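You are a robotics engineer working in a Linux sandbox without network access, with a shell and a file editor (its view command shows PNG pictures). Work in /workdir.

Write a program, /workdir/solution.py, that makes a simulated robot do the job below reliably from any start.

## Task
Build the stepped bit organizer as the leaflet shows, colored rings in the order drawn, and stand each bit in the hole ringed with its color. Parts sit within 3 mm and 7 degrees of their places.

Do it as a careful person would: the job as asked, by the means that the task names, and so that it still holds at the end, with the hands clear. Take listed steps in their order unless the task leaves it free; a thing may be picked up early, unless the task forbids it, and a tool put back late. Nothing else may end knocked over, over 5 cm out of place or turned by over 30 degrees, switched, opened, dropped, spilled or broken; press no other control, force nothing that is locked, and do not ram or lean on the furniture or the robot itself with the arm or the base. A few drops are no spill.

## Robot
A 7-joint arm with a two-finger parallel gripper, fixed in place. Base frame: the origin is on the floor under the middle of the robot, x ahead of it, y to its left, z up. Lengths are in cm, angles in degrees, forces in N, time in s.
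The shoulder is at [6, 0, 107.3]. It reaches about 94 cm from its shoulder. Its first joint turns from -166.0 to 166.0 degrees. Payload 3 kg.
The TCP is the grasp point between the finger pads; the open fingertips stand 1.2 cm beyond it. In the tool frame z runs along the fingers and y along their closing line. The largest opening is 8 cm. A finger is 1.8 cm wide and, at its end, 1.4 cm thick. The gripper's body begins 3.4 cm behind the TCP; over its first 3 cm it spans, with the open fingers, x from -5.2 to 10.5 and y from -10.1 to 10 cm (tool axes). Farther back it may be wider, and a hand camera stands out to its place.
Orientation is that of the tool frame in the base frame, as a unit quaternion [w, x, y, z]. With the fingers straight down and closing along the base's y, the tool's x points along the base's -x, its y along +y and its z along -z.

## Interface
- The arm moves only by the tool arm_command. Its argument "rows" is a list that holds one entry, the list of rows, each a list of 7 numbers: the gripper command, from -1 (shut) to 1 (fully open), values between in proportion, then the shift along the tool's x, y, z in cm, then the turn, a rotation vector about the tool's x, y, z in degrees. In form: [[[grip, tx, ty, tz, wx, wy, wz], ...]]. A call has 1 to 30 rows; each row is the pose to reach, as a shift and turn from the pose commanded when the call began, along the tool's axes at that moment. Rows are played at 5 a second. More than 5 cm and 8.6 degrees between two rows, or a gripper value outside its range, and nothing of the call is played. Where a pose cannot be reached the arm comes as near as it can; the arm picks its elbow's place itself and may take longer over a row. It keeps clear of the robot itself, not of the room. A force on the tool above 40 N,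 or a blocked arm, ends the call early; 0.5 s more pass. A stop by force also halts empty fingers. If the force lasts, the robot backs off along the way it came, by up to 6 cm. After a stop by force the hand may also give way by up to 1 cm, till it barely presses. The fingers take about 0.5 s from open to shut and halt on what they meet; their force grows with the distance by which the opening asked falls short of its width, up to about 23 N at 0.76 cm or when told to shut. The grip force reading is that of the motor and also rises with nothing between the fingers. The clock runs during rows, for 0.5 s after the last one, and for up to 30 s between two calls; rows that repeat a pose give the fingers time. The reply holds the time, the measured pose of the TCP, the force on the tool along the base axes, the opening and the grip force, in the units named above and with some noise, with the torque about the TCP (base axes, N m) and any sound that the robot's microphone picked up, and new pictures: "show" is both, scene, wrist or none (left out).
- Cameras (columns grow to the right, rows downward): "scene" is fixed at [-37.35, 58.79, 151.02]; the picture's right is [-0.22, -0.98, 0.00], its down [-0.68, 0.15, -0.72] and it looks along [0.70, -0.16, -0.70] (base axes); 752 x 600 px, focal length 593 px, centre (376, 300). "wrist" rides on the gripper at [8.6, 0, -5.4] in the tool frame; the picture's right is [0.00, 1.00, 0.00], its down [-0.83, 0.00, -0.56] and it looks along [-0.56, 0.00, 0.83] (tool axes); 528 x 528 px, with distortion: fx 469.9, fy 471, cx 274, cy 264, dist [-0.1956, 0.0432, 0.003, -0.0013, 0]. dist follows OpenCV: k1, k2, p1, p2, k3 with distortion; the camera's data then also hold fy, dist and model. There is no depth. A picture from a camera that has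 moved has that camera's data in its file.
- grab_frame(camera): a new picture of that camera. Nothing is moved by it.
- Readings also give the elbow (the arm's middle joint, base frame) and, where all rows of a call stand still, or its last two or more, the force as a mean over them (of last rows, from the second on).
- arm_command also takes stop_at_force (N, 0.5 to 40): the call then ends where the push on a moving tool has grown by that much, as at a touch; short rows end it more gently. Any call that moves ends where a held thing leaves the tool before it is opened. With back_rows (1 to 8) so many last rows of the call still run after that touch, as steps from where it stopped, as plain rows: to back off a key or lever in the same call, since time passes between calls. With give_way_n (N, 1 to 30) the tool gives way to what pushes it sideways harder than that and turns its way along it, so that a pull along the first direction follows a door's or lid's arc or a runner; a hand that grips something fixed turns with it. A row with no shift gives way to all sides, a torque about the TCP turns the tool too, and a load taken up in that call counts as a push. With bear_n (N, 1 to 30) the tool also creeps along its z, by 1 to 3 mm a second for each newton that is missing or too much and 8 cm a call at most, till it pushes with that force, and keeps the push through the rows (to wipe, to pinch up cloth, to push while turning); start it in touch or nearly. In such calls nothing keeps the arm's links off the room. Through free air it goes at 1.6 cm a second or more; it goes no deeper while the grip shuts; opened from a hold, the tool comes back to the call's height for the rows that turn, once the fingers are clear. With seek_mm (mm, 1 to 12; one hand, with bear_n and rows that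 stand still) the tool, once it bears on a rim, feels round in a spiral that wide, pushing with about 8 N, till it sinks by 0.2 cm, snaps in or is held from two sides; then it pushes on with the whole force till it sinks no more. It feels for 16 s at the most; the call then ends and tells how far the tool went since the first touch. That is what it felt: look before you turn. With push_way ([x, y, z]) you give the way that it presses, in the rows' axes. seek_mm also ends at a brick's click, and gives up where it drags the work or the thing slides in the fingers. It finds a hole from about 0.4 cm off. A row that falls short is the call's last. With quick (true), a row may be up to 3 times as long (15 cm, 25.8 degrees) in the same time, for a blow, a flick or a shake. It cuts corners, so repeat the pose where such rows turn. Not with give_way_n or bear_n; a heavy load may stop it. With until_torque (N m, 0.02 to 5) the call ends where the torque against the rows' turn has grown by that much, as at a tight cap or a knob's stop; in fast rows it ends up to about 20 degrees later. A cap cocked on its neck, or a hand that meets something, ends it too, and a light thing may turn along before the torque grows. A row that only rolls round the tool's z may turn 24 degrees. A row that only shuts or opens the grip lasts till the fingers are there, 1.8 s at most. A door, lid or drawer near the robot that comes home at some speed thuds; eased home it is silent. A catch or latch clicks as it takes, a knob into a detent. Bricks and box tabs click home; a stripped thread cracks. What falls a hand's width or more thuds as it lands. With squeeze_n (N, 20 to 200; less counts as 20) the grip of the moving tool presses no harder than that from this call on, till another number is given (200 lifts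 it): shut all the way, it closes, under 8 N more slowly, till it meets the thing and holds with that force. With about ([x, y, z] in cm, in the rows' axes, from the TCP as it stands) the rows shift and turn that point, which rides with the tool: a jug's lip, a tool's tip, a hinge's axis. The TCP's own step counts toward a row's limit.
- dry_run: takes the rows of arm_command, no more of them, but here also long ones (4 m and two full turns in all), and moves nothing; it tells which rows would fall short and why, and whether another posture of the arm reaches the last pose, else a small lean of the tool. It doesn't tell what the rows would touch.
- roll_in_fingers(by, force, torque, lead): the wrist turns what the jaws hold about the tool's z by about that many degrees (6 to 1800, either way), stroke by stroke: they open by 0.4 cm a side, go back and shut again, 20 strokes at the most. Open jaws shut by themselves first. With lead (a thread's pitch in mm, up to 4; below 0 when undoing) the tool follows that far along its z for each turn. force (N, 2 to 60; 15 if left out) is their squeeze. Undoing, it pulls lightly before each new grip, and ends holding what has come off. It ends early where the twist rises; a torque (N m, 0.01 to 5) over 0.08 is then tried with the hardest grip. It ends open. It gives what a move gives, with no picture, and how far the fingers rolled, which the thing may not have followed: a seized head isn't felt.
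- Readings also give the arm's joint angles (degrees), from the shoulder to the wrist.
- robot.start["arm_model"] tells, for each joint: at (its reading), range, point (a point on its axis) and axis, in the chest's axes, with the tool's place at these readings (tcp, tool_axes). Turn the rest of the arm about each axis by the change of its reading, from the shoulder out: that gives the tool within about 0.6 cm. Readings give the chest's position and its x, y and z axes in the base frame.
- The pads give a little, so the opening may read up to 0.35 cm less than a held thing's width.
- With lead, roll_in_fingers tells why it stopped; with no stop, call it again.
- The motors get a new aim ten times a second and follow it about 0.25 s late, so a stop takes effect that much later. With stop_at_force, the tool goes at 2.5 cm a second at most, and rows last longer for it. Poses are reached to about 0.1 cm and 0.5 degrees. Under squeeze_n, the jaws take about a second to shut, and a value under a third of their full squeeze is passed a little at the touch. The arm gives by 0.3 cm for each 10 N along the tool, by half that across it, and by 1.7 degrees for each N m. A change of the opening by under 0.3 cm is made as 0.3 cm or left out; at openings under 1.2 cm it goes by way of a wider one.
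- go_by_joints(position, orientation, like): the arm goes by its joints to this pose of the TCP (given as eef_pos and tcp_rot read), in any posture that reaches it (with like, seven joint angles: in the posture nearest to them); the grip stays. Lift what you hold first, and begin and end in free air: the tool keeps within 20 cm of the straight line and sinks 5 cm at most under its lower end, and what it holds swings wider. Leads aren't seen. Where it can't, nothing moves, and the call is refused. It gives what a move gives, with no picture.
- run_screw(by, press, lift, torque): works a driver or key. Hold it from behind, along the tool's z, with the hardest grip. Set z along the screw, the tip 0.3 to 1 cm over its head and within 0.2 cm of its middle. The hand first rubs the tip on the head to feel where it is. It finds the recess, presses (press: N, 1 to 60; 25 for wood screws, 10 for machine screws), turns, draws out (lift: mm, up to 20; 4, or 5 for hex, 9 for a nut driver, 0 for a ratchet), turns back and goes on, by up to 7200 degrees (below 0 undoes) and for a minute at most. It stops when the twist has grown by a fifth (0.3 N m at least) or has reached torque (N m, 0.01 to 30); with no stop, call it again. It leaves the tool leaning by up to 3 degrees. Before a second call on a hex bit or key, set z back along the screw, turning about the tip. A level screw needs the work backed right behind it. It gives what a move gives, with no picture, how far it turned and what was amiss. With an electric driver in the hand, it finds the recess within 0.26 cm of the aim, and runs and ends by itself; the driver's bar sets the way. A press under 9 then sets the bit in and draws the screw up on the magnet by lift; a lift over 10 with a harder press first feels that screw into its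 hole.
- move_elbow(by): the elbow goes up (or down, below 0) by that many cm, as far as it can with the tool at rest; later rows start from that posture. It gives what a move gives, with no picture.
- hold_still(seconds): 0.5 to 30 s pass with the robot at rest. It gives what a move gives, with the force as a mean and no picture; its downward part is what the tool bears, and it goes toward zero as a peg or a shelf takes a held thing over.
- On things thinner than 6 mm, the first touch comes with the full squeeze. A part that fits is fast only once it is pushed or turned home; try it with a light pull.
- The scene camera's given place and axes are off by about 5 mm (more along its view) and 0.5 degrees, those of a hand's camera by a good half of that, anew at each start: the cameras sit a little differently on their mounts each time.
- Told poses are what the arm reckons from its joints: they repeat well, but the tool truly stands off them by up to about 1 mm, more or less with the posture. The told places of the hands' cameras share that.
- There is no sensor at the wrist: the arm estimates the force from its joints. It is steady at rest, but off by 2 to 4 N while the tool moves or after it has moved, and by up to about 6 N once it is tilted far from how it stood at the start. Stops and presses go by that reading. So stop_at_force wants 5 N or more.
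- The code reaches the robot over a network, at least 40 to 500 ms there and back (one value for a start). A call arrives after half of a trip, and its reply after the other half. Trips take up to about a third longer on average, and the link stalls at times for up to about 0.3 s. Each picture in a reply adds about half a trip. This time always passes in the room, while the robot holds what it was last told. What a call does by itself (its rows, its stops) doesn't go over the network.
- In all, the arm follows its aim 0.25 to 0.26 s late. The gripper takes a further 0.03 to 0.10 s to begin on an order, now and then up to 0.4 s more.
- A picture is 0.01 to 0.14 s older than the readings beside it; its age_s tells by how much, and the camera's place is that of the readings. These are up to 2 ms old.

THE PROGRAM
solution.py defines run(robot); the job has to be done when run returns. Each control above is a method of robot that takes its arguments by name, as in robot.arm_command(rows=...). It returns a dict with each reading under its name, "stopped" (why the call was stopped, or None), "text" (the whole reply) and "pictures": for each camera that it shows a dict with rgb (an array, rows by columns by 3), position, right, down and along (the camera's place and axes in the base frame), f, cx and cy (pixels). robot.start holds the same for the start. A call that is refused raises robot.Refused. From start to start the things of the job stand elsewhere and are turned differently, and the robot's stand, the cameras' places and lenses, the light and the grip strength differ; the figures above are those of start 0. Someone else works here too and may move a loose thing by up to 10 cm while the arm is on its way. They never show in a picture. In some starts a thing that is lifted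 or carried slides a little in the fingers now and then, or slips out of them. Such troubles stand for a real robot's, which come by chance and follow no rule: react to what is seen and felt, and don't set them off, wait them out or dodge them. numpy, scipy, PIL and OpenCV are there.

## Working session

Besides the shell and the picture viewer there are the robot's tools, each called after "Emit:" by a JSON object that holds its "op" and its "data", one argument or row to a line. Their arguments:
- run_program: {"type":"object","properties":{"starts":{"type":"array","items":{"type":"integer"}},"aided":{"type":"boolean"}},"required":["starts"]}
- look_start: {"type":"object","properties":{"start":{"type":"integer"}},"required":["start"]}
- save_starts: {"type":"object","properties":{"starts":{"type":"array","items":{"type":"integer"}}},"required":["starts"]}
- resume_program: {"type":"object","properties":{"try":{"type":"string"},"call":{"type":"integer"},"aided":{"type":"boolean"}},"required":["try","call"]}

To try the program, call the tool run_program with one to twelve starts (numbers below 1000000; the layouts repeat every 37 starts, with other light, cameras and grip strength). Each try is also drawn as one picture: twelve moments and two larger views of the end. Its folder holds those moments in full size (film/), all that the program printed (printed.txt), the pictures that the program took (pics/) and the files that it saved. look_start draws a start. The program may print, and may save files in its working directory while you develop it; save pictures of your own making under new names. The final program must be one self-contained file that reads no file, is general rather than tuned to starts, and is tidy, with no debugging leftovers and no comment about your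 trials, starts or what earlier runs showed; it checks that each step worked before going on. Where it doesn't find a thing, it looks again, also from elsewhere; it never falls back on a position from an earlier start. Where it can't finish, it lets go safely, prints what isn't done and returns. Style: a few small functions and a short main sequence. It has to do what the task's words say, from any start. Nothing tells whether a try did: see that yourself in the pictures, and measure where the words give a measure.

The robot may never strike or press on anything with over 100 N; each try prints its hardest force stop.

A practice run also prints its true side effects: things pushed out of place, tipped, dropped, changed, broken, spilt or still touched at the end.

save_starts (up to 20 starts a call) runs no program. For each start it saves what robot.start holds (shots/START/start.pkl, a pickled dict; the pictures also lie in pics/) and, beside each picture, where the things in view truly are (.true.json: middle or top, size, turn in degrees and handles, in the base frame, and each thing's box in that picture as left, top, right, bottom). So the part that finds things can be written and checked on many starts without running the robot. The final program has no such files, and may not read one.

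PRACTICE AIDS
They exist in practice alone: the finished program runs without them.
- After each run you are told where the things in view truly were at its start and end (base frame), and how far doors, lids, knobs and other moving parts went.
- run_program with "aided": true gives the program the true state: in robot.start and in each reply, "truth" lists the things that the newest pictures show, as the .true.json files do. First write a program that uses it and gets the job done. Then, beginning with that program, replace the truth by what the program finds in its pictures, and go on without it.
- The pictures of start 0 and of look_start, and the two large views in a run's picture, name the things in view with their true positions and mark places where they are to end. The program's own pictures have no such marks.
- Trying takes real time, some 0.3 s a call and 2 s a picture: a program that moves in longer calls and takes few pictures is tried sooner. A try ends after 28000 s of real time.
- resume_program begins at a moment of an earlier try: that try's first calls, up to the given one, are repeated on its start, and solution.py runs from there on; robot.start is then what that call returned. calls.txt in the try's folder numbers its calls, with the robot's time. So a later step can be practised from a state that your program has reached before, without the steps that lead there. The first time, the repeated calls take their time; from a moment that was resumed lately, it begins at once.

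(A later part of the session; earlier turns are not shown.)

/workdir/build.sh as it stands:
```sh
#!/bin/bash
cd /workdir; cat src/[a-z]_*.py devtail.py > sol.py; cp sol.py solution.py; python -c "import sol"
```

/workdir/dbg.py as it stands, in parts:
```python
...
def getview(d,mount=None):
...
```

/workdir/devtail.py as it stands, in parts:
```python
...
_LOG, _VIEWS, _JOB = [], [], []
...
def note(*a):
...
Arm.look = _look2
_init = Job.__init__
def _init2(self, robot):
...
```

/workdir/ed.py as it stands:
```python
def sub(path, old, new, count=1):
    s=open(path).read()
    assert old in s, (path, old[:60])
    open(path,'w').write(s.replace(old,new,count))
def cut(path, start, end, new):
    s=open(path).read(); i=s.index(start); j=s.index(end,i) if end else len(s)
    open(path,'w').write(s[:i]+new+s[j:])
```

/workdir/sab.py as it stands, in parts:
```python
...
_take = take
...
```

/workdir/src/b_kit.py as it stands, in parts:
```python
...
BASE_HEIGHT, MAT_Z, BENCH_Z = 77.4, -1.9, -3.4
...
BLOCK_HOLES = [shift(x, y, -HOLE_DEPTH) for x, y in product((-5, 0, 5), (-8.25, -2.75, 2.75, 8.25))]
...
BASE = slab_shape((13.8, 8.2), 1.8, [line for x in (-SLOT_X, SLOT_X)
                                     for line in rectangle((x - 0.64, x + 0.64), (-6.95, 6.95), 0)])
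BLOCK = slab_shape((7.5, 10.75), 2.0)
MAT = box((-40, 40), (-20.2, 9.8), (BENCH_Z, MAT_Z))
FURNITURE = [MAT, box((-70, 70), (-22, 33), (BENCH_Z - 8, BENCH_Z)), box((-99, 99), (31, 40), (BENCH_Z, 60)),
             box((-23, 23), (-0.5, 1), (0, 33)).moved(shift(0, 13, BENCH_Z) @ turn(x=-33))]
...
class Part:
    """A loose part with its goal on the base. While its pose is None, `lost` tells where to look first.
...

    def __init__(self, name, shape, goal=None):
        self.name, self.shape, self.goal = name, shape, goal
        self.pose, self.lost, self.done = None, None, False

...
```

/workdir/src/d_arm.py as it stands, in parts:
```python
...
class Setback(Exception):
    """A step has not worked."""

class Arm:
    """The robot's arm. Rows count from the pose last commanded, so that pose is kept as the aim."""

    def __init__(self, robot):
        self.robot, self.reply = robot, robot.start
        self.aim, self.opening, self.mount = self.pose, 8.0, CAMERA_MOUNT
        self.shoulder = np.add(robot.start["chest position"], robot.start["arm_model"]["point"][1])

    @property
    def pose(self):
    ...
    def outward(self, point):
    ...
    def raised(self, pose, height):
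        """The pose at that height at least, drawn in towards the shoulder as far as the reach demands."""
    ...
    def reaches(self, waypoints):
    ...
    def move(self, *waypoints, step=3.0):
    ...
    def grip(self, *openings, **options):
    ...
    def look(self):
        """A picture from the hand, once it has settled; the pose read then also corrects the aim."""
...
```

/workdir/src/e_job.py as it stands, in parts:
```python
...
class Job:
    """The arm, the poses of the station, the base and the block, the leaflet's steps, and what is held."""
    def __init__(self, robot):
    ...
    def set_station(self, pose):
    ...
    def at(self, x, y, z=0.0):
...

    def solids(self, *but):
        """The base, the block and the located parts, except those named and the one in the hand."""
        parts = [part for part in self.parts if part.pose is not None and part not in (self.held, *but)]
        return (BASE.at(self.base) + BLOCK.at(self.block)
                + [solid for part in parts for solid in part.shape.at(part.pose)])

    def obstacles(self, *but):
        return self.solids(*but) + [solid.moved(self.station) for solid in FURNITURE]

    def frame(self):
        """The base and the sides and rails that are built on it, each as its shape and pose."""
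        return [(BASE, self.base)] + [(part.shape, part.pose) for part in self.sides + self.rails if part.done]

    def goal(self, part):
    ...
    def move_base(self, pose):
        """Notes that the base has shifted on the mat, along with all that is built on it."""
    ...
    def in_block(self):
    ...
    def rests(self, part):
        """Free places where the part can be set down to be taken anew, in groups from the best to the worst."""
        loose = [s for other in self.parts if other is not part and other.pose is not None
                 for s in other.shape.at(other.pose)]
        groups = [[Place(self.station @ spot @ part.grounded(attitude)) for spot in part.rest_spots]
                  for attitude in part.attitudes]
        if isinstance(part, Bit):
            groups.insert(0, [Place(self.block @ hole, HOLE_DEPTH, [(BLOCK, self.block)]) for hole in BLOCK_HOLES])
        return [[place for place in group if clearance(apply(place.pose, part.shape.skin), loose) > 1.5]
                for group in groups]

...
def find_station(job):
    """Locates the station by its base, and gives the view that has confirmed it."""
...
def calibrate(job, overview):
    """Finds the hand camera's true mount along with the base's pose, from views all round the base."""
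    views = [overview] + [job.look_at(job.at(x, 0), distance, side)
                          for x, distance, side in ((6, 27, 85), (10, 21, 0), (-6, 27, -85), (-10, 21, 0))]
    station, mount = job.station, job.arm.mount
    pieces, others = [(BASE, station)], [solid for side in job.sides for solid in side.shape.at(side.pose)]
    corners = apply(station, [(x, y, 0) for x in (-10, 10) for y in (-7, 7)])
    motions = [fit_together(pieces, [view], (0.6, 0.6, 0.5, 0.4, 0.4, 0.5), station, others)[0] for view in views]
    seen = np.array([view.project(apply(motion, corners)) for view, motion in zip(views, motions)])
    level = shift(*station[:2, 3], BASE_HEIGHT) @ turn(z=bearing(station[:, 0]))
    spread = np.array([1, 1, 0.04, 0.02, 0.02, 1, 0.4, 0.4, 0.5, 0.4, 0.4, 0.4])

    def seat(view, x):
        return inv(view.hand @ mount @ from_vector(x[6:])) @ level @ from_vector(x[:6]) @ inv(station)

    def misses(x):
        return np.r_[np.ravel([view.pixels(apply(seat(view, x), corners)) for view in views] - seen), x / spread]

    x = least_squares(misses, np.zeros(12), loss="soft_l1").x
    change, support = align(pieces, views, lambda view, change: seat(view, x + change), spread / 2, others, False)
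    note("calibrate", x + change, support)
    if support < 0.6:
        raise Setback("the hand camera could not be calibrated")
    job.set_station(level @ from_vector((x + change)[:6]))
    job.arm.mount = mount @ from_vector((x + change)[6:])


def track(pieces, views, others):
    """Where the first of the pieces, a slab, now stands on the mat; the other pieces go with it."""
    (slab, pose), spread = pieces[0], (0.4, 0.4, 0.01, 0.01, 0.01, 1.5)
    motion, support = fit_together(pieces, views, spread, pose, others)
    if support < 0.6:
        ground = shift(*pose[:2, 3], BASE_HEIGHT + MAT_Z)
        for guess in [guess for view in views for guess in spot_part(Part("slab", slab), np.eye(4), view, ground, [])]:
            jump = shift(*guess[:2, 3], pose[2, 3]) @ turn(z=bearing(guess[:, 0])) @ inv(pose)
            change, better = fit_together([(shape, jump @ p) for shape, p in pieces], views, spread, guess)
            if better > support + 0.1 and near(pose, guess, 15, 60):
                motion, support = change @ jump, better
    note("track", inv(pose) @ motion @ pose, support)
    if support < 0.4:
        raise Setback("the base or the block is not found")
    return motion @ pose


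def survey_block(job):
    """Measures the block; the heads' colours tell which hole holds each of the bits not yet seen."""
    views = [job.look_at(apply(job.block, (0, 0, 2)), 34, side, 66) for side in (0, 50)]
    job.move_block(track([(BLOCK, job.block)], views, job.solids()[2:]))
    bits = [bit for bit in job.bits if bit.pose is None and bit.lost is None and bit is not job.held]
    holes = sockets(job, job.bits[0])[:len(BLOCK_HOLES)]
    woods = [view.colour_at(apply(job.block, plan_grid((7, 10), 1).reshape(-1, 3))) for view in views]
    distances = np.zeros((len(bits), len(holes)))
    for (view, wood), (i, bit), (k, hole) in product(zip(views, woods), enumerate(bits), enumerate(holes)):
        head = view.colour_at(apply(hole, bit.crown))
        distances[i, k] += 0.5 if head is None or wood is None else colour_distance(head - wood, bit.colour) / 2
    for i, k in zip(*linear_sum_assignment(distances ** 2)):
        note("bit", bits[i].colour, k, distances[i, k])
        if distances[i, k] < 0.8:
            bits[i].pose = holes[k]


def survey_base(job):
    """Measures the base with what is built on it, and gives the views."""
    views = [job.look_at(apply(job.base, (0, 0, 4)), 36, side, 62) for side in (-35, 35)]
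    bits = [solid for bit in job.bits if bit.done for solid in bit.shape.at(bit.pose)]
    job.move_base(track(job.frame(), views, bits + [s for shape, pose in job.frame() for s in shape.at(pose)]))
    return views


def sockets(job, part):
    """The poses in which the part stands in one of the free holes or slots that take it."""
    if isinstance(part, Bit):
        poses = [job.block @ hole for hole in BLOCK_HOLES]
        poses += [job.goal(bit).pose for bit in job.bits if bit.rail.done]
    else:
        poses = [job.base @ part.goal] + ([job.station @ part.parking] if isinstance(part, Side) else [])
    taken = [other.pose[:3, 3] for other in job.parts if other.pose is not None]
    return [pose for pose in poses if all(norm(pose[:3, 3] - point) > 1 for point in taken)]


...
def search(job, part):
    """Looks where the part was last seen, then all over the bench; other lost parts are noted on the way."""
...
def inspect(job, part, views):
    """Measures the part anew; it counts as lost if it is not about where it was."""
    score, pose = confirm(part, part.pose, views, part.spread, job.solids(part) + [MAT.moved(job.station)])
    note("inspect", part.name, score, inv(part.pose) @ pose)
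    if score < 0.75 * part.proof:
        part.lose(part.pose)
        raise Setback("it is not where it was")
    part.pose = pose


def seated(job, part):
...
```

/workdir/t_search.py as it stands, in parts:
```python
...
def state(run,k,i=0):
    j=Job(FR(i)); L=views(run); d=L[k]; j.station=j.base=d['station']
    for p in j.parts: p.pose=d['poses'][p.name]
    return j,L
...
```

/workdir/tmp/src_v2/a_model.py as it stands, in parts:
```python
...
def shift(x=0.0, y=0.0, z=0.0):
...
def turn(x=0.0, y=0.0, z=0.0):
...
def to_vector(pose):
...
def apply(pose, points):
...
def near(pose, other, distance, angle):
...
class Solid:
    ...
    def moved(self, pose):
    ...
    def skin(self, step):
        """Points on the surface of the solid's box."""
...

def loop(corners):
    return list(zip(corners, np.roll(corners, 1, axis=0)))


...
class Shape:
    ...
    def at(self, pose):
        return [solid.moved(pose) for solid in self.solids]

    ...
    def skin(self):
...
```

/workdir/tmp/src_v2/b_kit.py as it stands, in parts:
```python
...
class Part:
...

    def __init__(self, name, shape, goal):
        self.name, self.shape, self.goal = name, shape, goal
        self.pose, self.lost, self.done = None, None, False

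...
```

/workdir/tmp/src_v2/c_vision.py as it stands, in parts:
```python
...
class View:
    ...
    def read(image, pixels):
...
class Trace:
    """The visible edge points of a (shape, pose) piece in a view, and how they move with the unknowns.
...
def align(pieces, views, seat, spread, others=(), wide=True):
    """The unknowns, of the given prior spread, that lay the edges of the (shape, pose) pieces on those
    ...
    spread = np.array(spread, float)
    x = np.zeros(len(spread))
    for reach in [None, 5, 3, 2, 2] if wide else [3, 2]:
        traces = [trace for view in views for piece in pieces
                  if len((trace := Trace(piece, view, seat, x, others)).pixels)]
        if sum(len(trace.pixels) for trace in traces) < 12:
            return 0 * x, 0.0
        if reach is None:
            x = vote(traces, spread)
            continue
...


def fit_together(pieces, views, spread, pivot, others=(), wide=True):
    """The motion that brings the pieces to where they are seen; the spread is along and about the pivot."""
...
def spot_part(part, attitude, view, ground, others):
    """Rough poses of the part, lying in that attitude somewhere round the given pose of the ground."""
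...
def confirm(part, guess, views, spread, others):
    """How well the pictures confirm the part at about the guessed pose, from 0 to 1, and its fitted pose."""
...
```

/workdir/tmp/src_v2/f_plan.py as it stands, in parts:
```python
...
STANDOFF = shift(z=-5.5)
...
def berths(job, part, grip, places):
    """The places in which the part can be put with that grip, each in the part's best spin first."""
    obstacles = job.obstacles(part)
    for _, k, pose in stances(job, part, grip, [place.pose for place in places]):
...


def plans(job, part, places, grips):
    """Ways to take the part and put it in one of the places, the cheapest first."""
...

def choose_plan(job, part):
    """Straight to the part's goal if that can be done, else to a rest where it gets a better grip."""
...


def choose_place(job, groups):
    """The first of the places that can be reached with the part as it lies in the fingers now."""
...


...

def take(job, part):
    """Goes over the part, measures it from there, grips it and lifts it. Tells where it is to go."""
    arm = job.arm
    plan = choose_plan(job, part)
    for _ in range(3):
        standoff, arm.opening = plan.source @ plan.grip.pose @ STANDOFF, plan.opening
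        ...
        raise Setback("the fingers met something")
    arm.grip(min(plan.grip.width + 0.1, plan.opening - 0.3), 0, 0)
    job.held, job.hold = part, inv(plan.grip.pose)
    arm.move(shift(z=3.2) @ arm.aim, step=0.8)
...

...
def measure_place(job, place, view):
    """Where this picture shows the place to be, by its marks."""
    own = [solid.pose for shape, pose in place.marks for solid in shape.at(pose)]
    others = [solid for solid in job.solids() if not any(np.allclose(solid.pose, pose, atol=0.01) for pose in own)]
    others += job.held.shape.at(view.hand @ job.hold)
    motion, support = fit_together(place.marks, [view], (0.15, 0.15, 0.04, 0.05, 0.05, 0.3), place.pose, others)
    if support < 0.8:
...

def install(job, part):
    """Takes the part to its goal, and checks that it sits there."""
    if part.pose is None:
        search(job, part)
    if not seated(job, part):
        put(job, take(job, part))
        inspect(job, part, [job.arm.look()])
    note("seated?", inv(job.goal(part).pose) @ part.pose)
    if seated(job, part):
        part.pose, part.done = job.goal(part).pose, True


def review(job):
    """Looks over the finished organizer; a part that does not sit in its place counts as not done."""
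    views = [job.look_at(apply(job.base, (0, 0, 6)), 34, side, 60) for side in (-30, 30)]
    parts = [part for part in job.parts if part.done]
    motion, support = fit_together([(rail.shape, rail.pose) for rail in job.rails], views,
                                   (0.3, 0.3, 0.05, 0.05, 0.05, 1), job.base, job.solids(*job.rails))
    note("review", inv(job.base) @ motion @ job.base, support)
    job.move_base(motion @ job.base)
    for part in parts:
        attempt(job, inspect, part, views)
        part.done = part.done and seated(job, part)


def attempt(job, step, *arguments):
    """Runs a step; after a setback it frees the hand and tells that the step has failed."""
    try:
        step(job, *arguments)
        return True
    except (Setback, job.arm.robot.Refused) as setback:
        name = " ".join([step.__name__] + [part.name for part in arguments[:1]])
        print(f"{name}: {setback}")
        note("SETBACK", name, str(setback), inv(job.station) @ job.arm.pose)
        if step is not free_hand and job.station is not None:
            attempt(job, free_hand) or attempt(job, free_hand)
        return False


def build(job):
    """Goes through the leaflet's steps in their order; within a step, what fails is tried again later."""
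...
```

```bash
cd /workdir; python - <<'E'
from ed import *
sub('src/a_model.py','''def loop(corners):''','''def solids_of(pieces):
    """The solids of (shape, pose) pieces."""
    return [solid.moved(pose) for shape, pose in pieces for solid in shape.solids]


def loop(corners):''')
sub('src/a_model.py','''        return [solid.moved(pose) for solid in self.solids]''','''        return solids_of([(self, pose)])''')
sub('src/c_vision.py','''    x = np.zeros(len(spread))
    for reach in [None, 5, 3, 2, 2] if wide else [3, 2]:
        traces = [trace for view in views for piece in pieces
                  if len((trace := Trace(piece, view, seat, x, others)).pixels)]''','''    x = np.zeros(len(spread))
    screens = [[*others, *solids_of(pieces[:k] + pieces[k + 1:])] for k in range(len(pieces))]
    for reach in [None, 5, 3, 2, 2] if wide else [3, 2]:
        traces = [Trace(piece, view, seat, x, screen) for view in views for piece, screen in zip(pieces, screens)]
        traces = [trace for trace in traces if len(trace.pixels)]''')
cut('src/e_job.py','    def solids(self, *but):','    def frame(self):','''    def solids(self, *but):
        """The base, the block and the located parts, except those of the named shapes."""
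        pieces = [(BASE, self.base), (BLOCK, self.block)] + [(part.shape, part.pose) for part in self.parts]
        return solids_of((shape, pose) for shape, pose in pieces if pose is not None and shape not in but)

    def obstacles(self, *but):
        return self.solids(*but) + [solid.moved(self.station) for solid in FURNITURE]

    def is_free(self, socket):
        return all(part.pose is None or norm((part.pose - socket)[:3, 3]) > 1 for part in self.parts)

''')
sub('src/e_job.py','''        loose = [s for other in self.parts if other is not part and other.pose is not None
                 for s in other.shape.at(other.pose)]
''','''        loose = self.solids(part.shape, BLOCK)
''')
sub('src/e_job.py','def track(pieces, views, others):','def track(job, pieces, views):')
sub('src/e_job.py','''    (slab, pose), spread = pieces[0], (0.4, 0.4, 0.01, 0.01, 0.01, 1.5)
''','''    (slab, pose), spread, others = pieces[0], (0.4, 0.4, 0.01, 0.01, 0.01, 1.5), job.solids(*dict(pieces))
''')
sub('src/e_job.py','track([(BLOCK, job.block)], views, job.solids()[2:])','track(job, [(BLOCK, job.block)], views)')
sub('src/e_job.py','''    bits = [solid for bit in job.bits if bit.done for solid in bit.shape.at(bit.pose)]
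    job.move_base(track(job.frame(), views, bits + [s for shape, pose in job.frame() for s in shape.at(pose)]))''','''    job.move_base(track(job, job.frame(), views))''')
sub('src/e_job.py',''' and bit.lost is None and bit is not job.held]
    holes = sockets(job, job.bits[0])[:len(BLOCK_HOLES)]''',''' and bit.lost is None]
    holes = [job.block @ hole for hole in BLOCK_HOLES if job.is_free(job.block @ hole)]''')
sub('src/e_job.py','''    taken = [other.pose[:3, 3] for other in job.parts if other.pose is not None]
    return [pose for pose in poses if all(norm(pose[:3, 3] - point) > 1 for point in taken)]''','''    return list(filter(job.is_free, poses))''')
sub('src/e_job.py','job.solids(part) + [MAT','job.solids(part.shape) + [MAT')
sub('src/e_job.py','''pieces, others = [(BASE, station)], [solid for side in job.sides for solid in side.shape.at(side.pose)]''','''pieces, others = [(BASE, station)], job.solids(BASE)''')
sub('src/f_plan.py','job.obstacles(part)','job.obstacles(part.shape)',2)
sub('src/f_plan.py','''    own = [solid.pose for shape, pose in place.marks for solid in shape.at(pose)]
    others = [solid for solid in job.solids() if not any(np.allclose(solid.pose, pose, atol=0.01) for pose in own)]
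    others += job.held.shape.at(view.hand @ job.hold)
''','''    others = job.solids(*dict(place.marks)) + job.held.shape.at(view.hand @ job.hold)
''')
# ---- planning and handling
cut('src/f_plan.py','def choose_plan','def choose_place','''def choose_plan(job, part, options):
    """The first plan that the arm can follow, for groups of places each with the grips that suit them."""
    for places, grips in options:
        for plan in islice(plans(job, part, places, grips), 10):
            pick, put = plan.source @ plan.grip.pose, plan.place.pose @ plan.grip.pose
            if job.arm.reaches([pick @ STANDOFF, pick, shift(z=4) @ pick, shift(z=4) @ put, put]):
                return plan
    raise Blocked("no grip reaches it")


''')
sub('src/d_arm.py','''class Arm:''','''class Blocked(Setback):
    """A part cannot be taken as it lies."""


class Arm:''')
sub('src/f_plan.py','''def take(job, part):
    """Goes over the part, measures it from there, grips it and lifts it. Tells where it is to go."""
    arm = job.arm
    plan = choose_plan(job, part)
''','''def take(job, part, options):
    """Goes over the part, measures it from there, grips it and lifts it. Tells where it is to go."""
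    arm = job.arm
    plan = choose_plan(job, part, options)
''')
sub('src/f_plan.py','''        plan = choose_plan(job, part)
''','''        plan = choose_plan(job, part, options)
''')
sub('src/f_plan.py','''    arm.grip(min(plan.grip.width + 0.1, plan.opening - 0.3), 0, 0)
''','''    arm.grip(min(plan.grip.width + 0.1, plan.opening - 0.3), 0, 0, **{} if plan.grip.square else {"give_way_n": 8})
''')
cut('src/f_plan.py','def install',None,'''def install(job, part):
    """Takes the part to its goal and checks that it sits there, or else to a rest for a better grip."""
    if part.pose is None:
        search(job, part)
    if not seated(job, part):
        direct = [job.goal(part)], [grip for grip in part.grips if grip.square]
        put(job, take(job, part, [direct] + [(rests, part.grips) for rests in job.rests(part)]))
        inspect(job, part, [job.arm.look()])
    note("seated?", inv(job.goal(part).pose) @ part.pose)
    if seated(job, part):
        part.pose, part.done = job.goal(part).pose, True


def make_room(job, part):
    """Moves the bit that is most in the hand's way to the part to a hole of the block farther off."""
    def distance(pose):
        return norm(pose[:2, 3] - middle[:2] + 2 * turn(z=job.arm.outward(middle))[:2, 0])

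    middle = apply(part.pose, part.shape.skin.mean(0))
    for bit in sorted(job.in_block(), key=lambda bit: distance(bit.pose)):
        holes = [place for place in job.rests(bit)[0] if distance(place.pose) > max(distance(bit.pose) + 2, 8)]
        if bit is not part and holes and distance(bit.pose) < 12:
            put(job, take(job, bit, [(holes, [grip for grip in bit.grips if grip.square])]))
            return inspect(job, bit, [job.arm.look()])


def review(job):
    """Looks over the organizer; a part that is not seen to sit in its place counts as not done."""
    job.arm.opening = 8
    views = survey_base(job)
    for part in job.parts:
        if part.done and (attempt(job, inspect, part, views) or not seated(job, part)):
            part.done = False


def attempt(job, step, *arguments):
    """Runs a step. If it meets a setback, this frees the hand and gives the setback."""
    try:
        step(job, *arguments)
    except (Setback, job.arm.robot.Refused) as setback:
        name = " ".join([step.__name__] + [part.name for part in arguments[:1]])
        print(f"{name}: {setback}")
        note("SETBACK", name, str(setback), job.station is not None and inv(job.station) @ job.arm.pose)
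        if step is not free_hand and job.station is not None and attempt(job, free_hand):
            attempt(job, free_hand)
        return setback


def prepare(job):
    calibrate(job, find_station(job))
    survey_block(job)


def build(job, rounds):
    """Goes through the leaflet's steps in their order; within a step, what fails is tried again."""
    for parts in job.steps:
        for repeat, part, again in product(range(rounds), parts, (False, True)):
            setback = not part.done and attempt(job, install, part)
            if isinstance(setback, Blocked):
                if repeat and part in job.bits:
                    attempt(job, make_room, part)
            elif setback and again:
                attempt(job, survey_base)
                attempt(job, survey_block)
        if not all(part.done or part in job.bits for part in parts):
            return


def withdraw(job):
    job.arm.move(job.arm.raised(job.arm.aim, BASE_HEIGHT + 20))


def run(robot):
    job = Job(robot)
    if not all(attempt(job, prepare) for _ in range(3)):
        attempt(job, search, job.rails[0])
        build(job, rounds=4)
        attempt(job, review)
        build(job, rounds=2)
    attempt(job, withdraw)
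    missing = [part.name for part in job.parts if not part.done]
    print("Not done: " + ", ".join(missing) if missing else "The organizer is built and filled.")
''')
sub('devtail.py','''_init = Job.__init__''','''_play = Arm.play
def _play2(self, poses, **o):
    r = _play(self, poses, **o)
    if r and not o: note("STOP", r, self.reply["ft_force"])
    return r
Arm.play = _play2
_grip = Arm.grip
def _grip2(self, *a, **o):
    before = self.pose; _grip(self, *a, **o)
    if o or self.reply["stopped"]: note("GRIP", self.reply["stopped"], inv(before) @ self.pose, self.reply["ft_force"], self.gap)
Arm.grip = _grip2
_init = Job.__init__''')
sub('sab.py','''def take(job, part):
    place = _take(job, part)''','''def take(job, part, options):
    place = _take(job, part, options)''')
sub('t_search.py','''j.station=j.base=d['station']''','''j.set_station(d['station'])''')
E
./build.sh; cat > tmp/a.py <<'E'
import sys; sys.path.insert(0,'/workdir')
from t_search import *
def opts(j,p): return [([j.goal(p)],[g for g in p.grips if g.square])]+[(r,p.grips) for r in j.rests(p)]
j,L=state('runs/019_start9',31,9)
for p in j.sides+j.rails[:1]: p.done=True
p=j.rails[1]; j.arm.aim=getview(L[31]).hand; t=time.time()
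plan=choose_plan(j,p,opts(j,p)); print(to_vector(plan.grip.pose).round(1),plan.grip.cost,plan.opening,to_vector(inv(j.station)@plan.place.pose).round(0),time.time()-t)
# review + place supports
for run,st in (('runs/019_start30',30),('runs/019_start7',7),('runs/019_start21',21)):
    N=open(run+'/notes.txt').read().split('\n'); k=[int(l.split()[1][1:]) for l in N if ' review ' in l][0]
    j,L=state(run,k,st); V=[getview(L[i]) for i in (k-1,k)]
    for p in j.parts: p.done=True
    sol._LOG.clear(); j.move_base(track(j,j.frame(),V)); print(sol._LOG)
    print([f"{p.name[:4]}{confirm(p,p.pose,V,p.spread,j.solids(p.shape)+[MAT.moved(j.station)])[0]:.2f}" for p in j.parts])
    j.move_base(j.base@shift(5,-6)@turn(z=12)); sol._LOG.clear(); t=time.time(); track(j,j.frame(),V); print(sol._LOG,time.time()-t)
    j,L=state(run,6,st); V=[getview(L[i]) for i in (5,6)]; sol._LOG.clear(); track(j,[(BLOCK,j.block)],V); j.block=j.block@shift(-4,5)@turn(z=-10); track(j,[(BLOCK,j.block)],V); print(sol._LOG)
    out=[]
    for k in [int(l.split()[1][1:]) for l in N if ' place ' in l][:9]:
        j,L=state(run,k,st); v=getview(L[k]); j.held=[p for p in j.parts if p.name==L[k]['held']][0]; j.hold=L[k]['hold']
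        for p in j.sides+j.rails: p.done=p.pose is not None and near(p.pose,j.base@p.goal,0.5,2)
        sol._LOG.clear(); measure_place(j,j.goal(j.held),v); out.append(sol._LOG[-1][-4:])
    print(out)
E
python tmp/a.py
```

```text
[   8.     0.     0.5 -166.6   -2.3   21.9] 10.916666666666666 4.866666666666667 [-34.  -5.   0.  -0.  -0. -90.] 0.19380760192871094
['0s v-1 track [-0.01 -0.01  0.    0.   -0.   -0.05] 0.85']
['left0.66', 'righ0.60', 'five0.91', 'four0.85', 'thre0.89', 'whit0.62', 'yell0.72', 'teal0.67', 'brow0.70', 'blac0.68', 'red 0.70', 'purp0.77', 'pink0.34', 'gree0.57', 'oran0.73', 'blue0.65', 'grey0.61']Traceback (most recent call last):
  File "/workdir/tmp/a.py", line 15, in <module>
    j.move_base(j.base@shift(5,-6)@turn(z=12)); sol._LOG.clear(); t=time.time(); track(j,j.frame(),V); print(sol._LOG,time.time()-t)
                                                                                 ~~~~~^^^^^^^^^^^^^^^
  File "/workdir/sol.py", line 943, in track
    raise Setback("the base or the block is not found")
sol.Setback: the base or the block is not found
```

```bash
cd /workdir; cat > tmp/b.py <<'E'
import sys; sys.path.insert(0,'/workdir')
from t_search import *
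for run,st in (('runs/019_start30',30),('runs/019_start7',7)):
    N=open(run+'/notes.txt').read().split('\n'); k=[int(l.split()[1][1:]) for l in N if ' review ' in l][0]
    j,L=state(run,k,st)
    for i,slab,P in ((k-1,BASE,j.base),(k,BASE,j.base),(0,BASE,j.base),(5,BLOCK,j.block),(6,BLOCK,j.block)):
        v=getview(L[i]); ground=shift(*(P@shift(5,-6))[:2,3],75.5)
        print(i,[to_vector(inv(P)@g).round(1)[[0,1,5]].tolist() for g in spot_part(Part("slab",slab),np.eye(4),v,ground,[])])
E
python tmp/b.py
```

```text
99 [[30.3, -5.7, -92.2], [30.6, -5.8, 88.5]]
100 []
0 [[-2.3, 0.4, 0.2], [-2.4, 0.3, -179.1]]
5 [[-0.1, 0.2, -178.9], [-0.2, 0.2, -1.0]]
6 [[-0.1, 0.2, -178.9], [-0.2, 0.2, -1.0]]
104 [[30.6, -5.8, 88.5], [30.6, -5.7, -92.2]]
105 [[-1.9, 14.3, -89.4], [-1.8, 14.2, 91.2]]
0 [[-0.2, 0.1, 0.2], [0.0, 0.3, -179.1]]
5 [[0.1, 0.2, -178.9], [0.1, 0.1, -1.0]]
6 [[-0.1, 0.2, -178.9], [-0.2, 0.2, -1.0]]
```

```bash
cd /workdir; python - <<'E'
from ed import *
cut('src/e_job.py','def track(','def survey_block','''def track(job, pieces, views):
    """Where the first of the pieces, a slab, now stands on the mat; the other pieces go with it."""
    pose, others = pieces[0][1], job.solids(*dict(pieces))
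    for x, y in sorted(product(range(-9, 10, 3), repeat=2), key=norm):
        moved = [(shape, shift(x, y) @ place) for shape, place in pieces]
        motion, support = fit_together(moved, views, (1, 1, 0.01, 0.01, 0.01, 3), moved[0][1], others)
        note("track", x, y, inv(pose) @ motion @ moved[0][1], support)
        if support > 0.55:
            return motion @ moved[0][1]
    raise Setback("it is not found")


''')
sub('src/b_kit.py','def __init__(self, name, shape, goal=None):','def __init__(self, name, shape, goal):')
E
./build.sh; sed -i 's/turn(z=12)); sol._LOG.clear(); t=time.time(); track(j,j.frame(),V); print(sol._LOG,/turn(z=5)); sol._LOG.clear(); t=time.time(); track(j,j.frame(),V); print(max(l[-4:] for l in sol._LOG[:-1]),sol._LOG[-1],/; s/turn(z=-10); track(j,\[(BLOCK,j.block)\],V); print(sol._LOG)/turn(z=-4); track(j,[(BLOCK,j.block)],V); print(sol._LOG[0],max(l[-4:] for l in sol._LOG[1:-1]),sol._LOG[-1])/' tmp/a.py; python tmp/a.py
```

```text
[   8.     0.     0.5 -166.6   -2.3   21.9] 10.916666666666666 4.866666666666667 [-34.  -5.   0.  -0.  -0. -90.] 0.19375848770141602
['0s v-1 track 0 0 [-0.01 -0.01  0.    0.   -0.   -0.05] 0.85']
['left0.66', 'righ0.60', 'five0.91', 'four0.85', 'thre0.89', 'whit0.62', 'yell0.72', 'teal0.67', 'brow0.70', 'blac0.68', 'red 0.70', 'purp0.77', 'pink0.34', 'gree0.57', 'oran0.73', 'blue0.65', 'grey0.61']
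0.22 0s v-1 track 0 3 [-4.42  6.42  0.   -0.   -0.   -5.11] 0.67 2.5236740112304688
0s v-1 track 0 0 [ 0.03 -0.01 -0.    0.    0.   -0.01] 0.78 0.25 0s v-1 track 0 -3 [ 4.1  -0.88 -0.    0.   -0.    3.98] 0.55
['0.96', '0.87', '0.63', '0.83', '0.87', '0.90', '0.89', '0.90', '0.93']
['0s v-1 track 0 0 [-0.02  0.    0.01  0.   -0.   -0.06] 0.84']
['left0.64', 'righ0.53', 'five0.89', 'four0.89', 'thre0.90', 'whit0.74', 'yell0.59', 'teal0.69', 'brow0.51', 'blac0.63', 'red 0.59', 'purp0.63', 'pink0.70', 'gree0.55', 'oran0.70', 'blue0.61', 'grey0.42']
0.19 0s v-1 track 0 3 [-4.44  6.43  0.01 -0.   -0.   -5.08] 0.66 2.568678617477417
0s v-1 track 0 0 [ 0.04  0.   -0.    0.   -0.    0.  ] 0.87 0.55 0s v-1 track 3 -3 [ 4.11 -0.89 -0.    0.   -0.    3.98] 0.55
['0.96', '0.94', '0.78', '0.79', '0.78', '0.90', '0.91', '0.90', '0.90']
['0s v-1 track 0 0 [-0.01  0.01  0.01  0.   -0.   -0.03] 0.81']
['left0.52', 'righ0.52', 'five0.92', 'four0.92', 'thre0.90', 'whit0.79', 'yell0.66', 'teal0.61', 'brow0.59', 'blac0.79', 'red 0.61', 'purp0.65', 'pink0.78', 'gree0.68', 'oran0.38', 'blue0.65', 'grey0.64']
0.54 0s v-1 track 0 6 [-4.3   6.45  0.01 -0.    0.   -5.09] 0.79 7.695086717605591
0s v-1 track 0 0 [ 0.03  0.02 -0.    0.   -0.    0.02] 0.85 0.28 0s v-1 track 0 -3 [ 4.1  -0.87  0.    0.   -0.    4.  ] 0.57
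['0.96', '0.96', '0.81', '0.69', '0.80', '0.88', '0.78', '0.92', '0.93']
```

```bash
cd /workdir; python - <<'E'
from ed import *
cut('src/e_job.py','def track(','def survey_block','''def track(job, pieces, views):
    """Where the first of the pieces, a slab, now stands on the mat; the other pieces go with it."""
    others, best, found = job.solids(*dict(pieces)), 0.45, None
    for x, y in sorted(product(range(-9, 10, 3), repeat=2), key=norm):
        moved = [(shape, shift(x, y) @ pose) for shape, pose in pieces]
        motion, support = fit_together(moved, views, (1, 1, 0.01, 0.01, 0.01, 3), moved[0][1], others)
        if support > best:
            best, found = support, motion @ moved[0][1]
        if best > 0.68:
            break
    if found is None:
        raise Setback("it is not found")
    note("track", inv(pieces[0][1]) @ found, best)
    return found


''')
E
cat > sab.py <<'E'

_key = {}
_take = take
def take(job, part, options):
    place = _take(job, part, options)
    x, y = job.station[:2, 3]
    if not _key:
        sets = [{"white bit": (0, 0, 1), "black bit": (-9, -8, 3), "green bit": (-10, 3, 2)},
                {"teal bit": (-1.5, 2, 3), "red bit": (-3, 0, 4), "grey bit": (0.5, 0.5, 4)},
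                {"yellow bit": (-6, -2, 4), "brown bit": (-8, -3, 4), "blue bit": (-5, 1, 3)},
                {"purple bit": (-7, 2, 4), "orange bit": (-4, -1, 4), "pink bit": (-12, -2, 5)}]
        _key["drops"] = sets[int(job.arm.robot.start["pictures"]["scene"]["rgb"].sum()) % 4]
        note("DROPS", _key["drops"])
    if part.name in _key["drops"]:
        dx, dy, dz = _key["drops"].pop(part.name); arm = job.arm
        arm.move(shift(z=4) @ arm.aim)
        arm.move(shift(*job.station[:3, :3] @ (dx, dy, dz - 4)) @ arm.aim @ turn(y=6))
        arm.grip(3.5, 3.5, 3.5); arm.move(shift(z=3) @ arm.aim); arm.grip(0, 0, 0)
        raise Setback("dropped on purpose")
    return place
E
./build.sh; cat sol.py sab.py > solution.py
```

```text
(no output)
```

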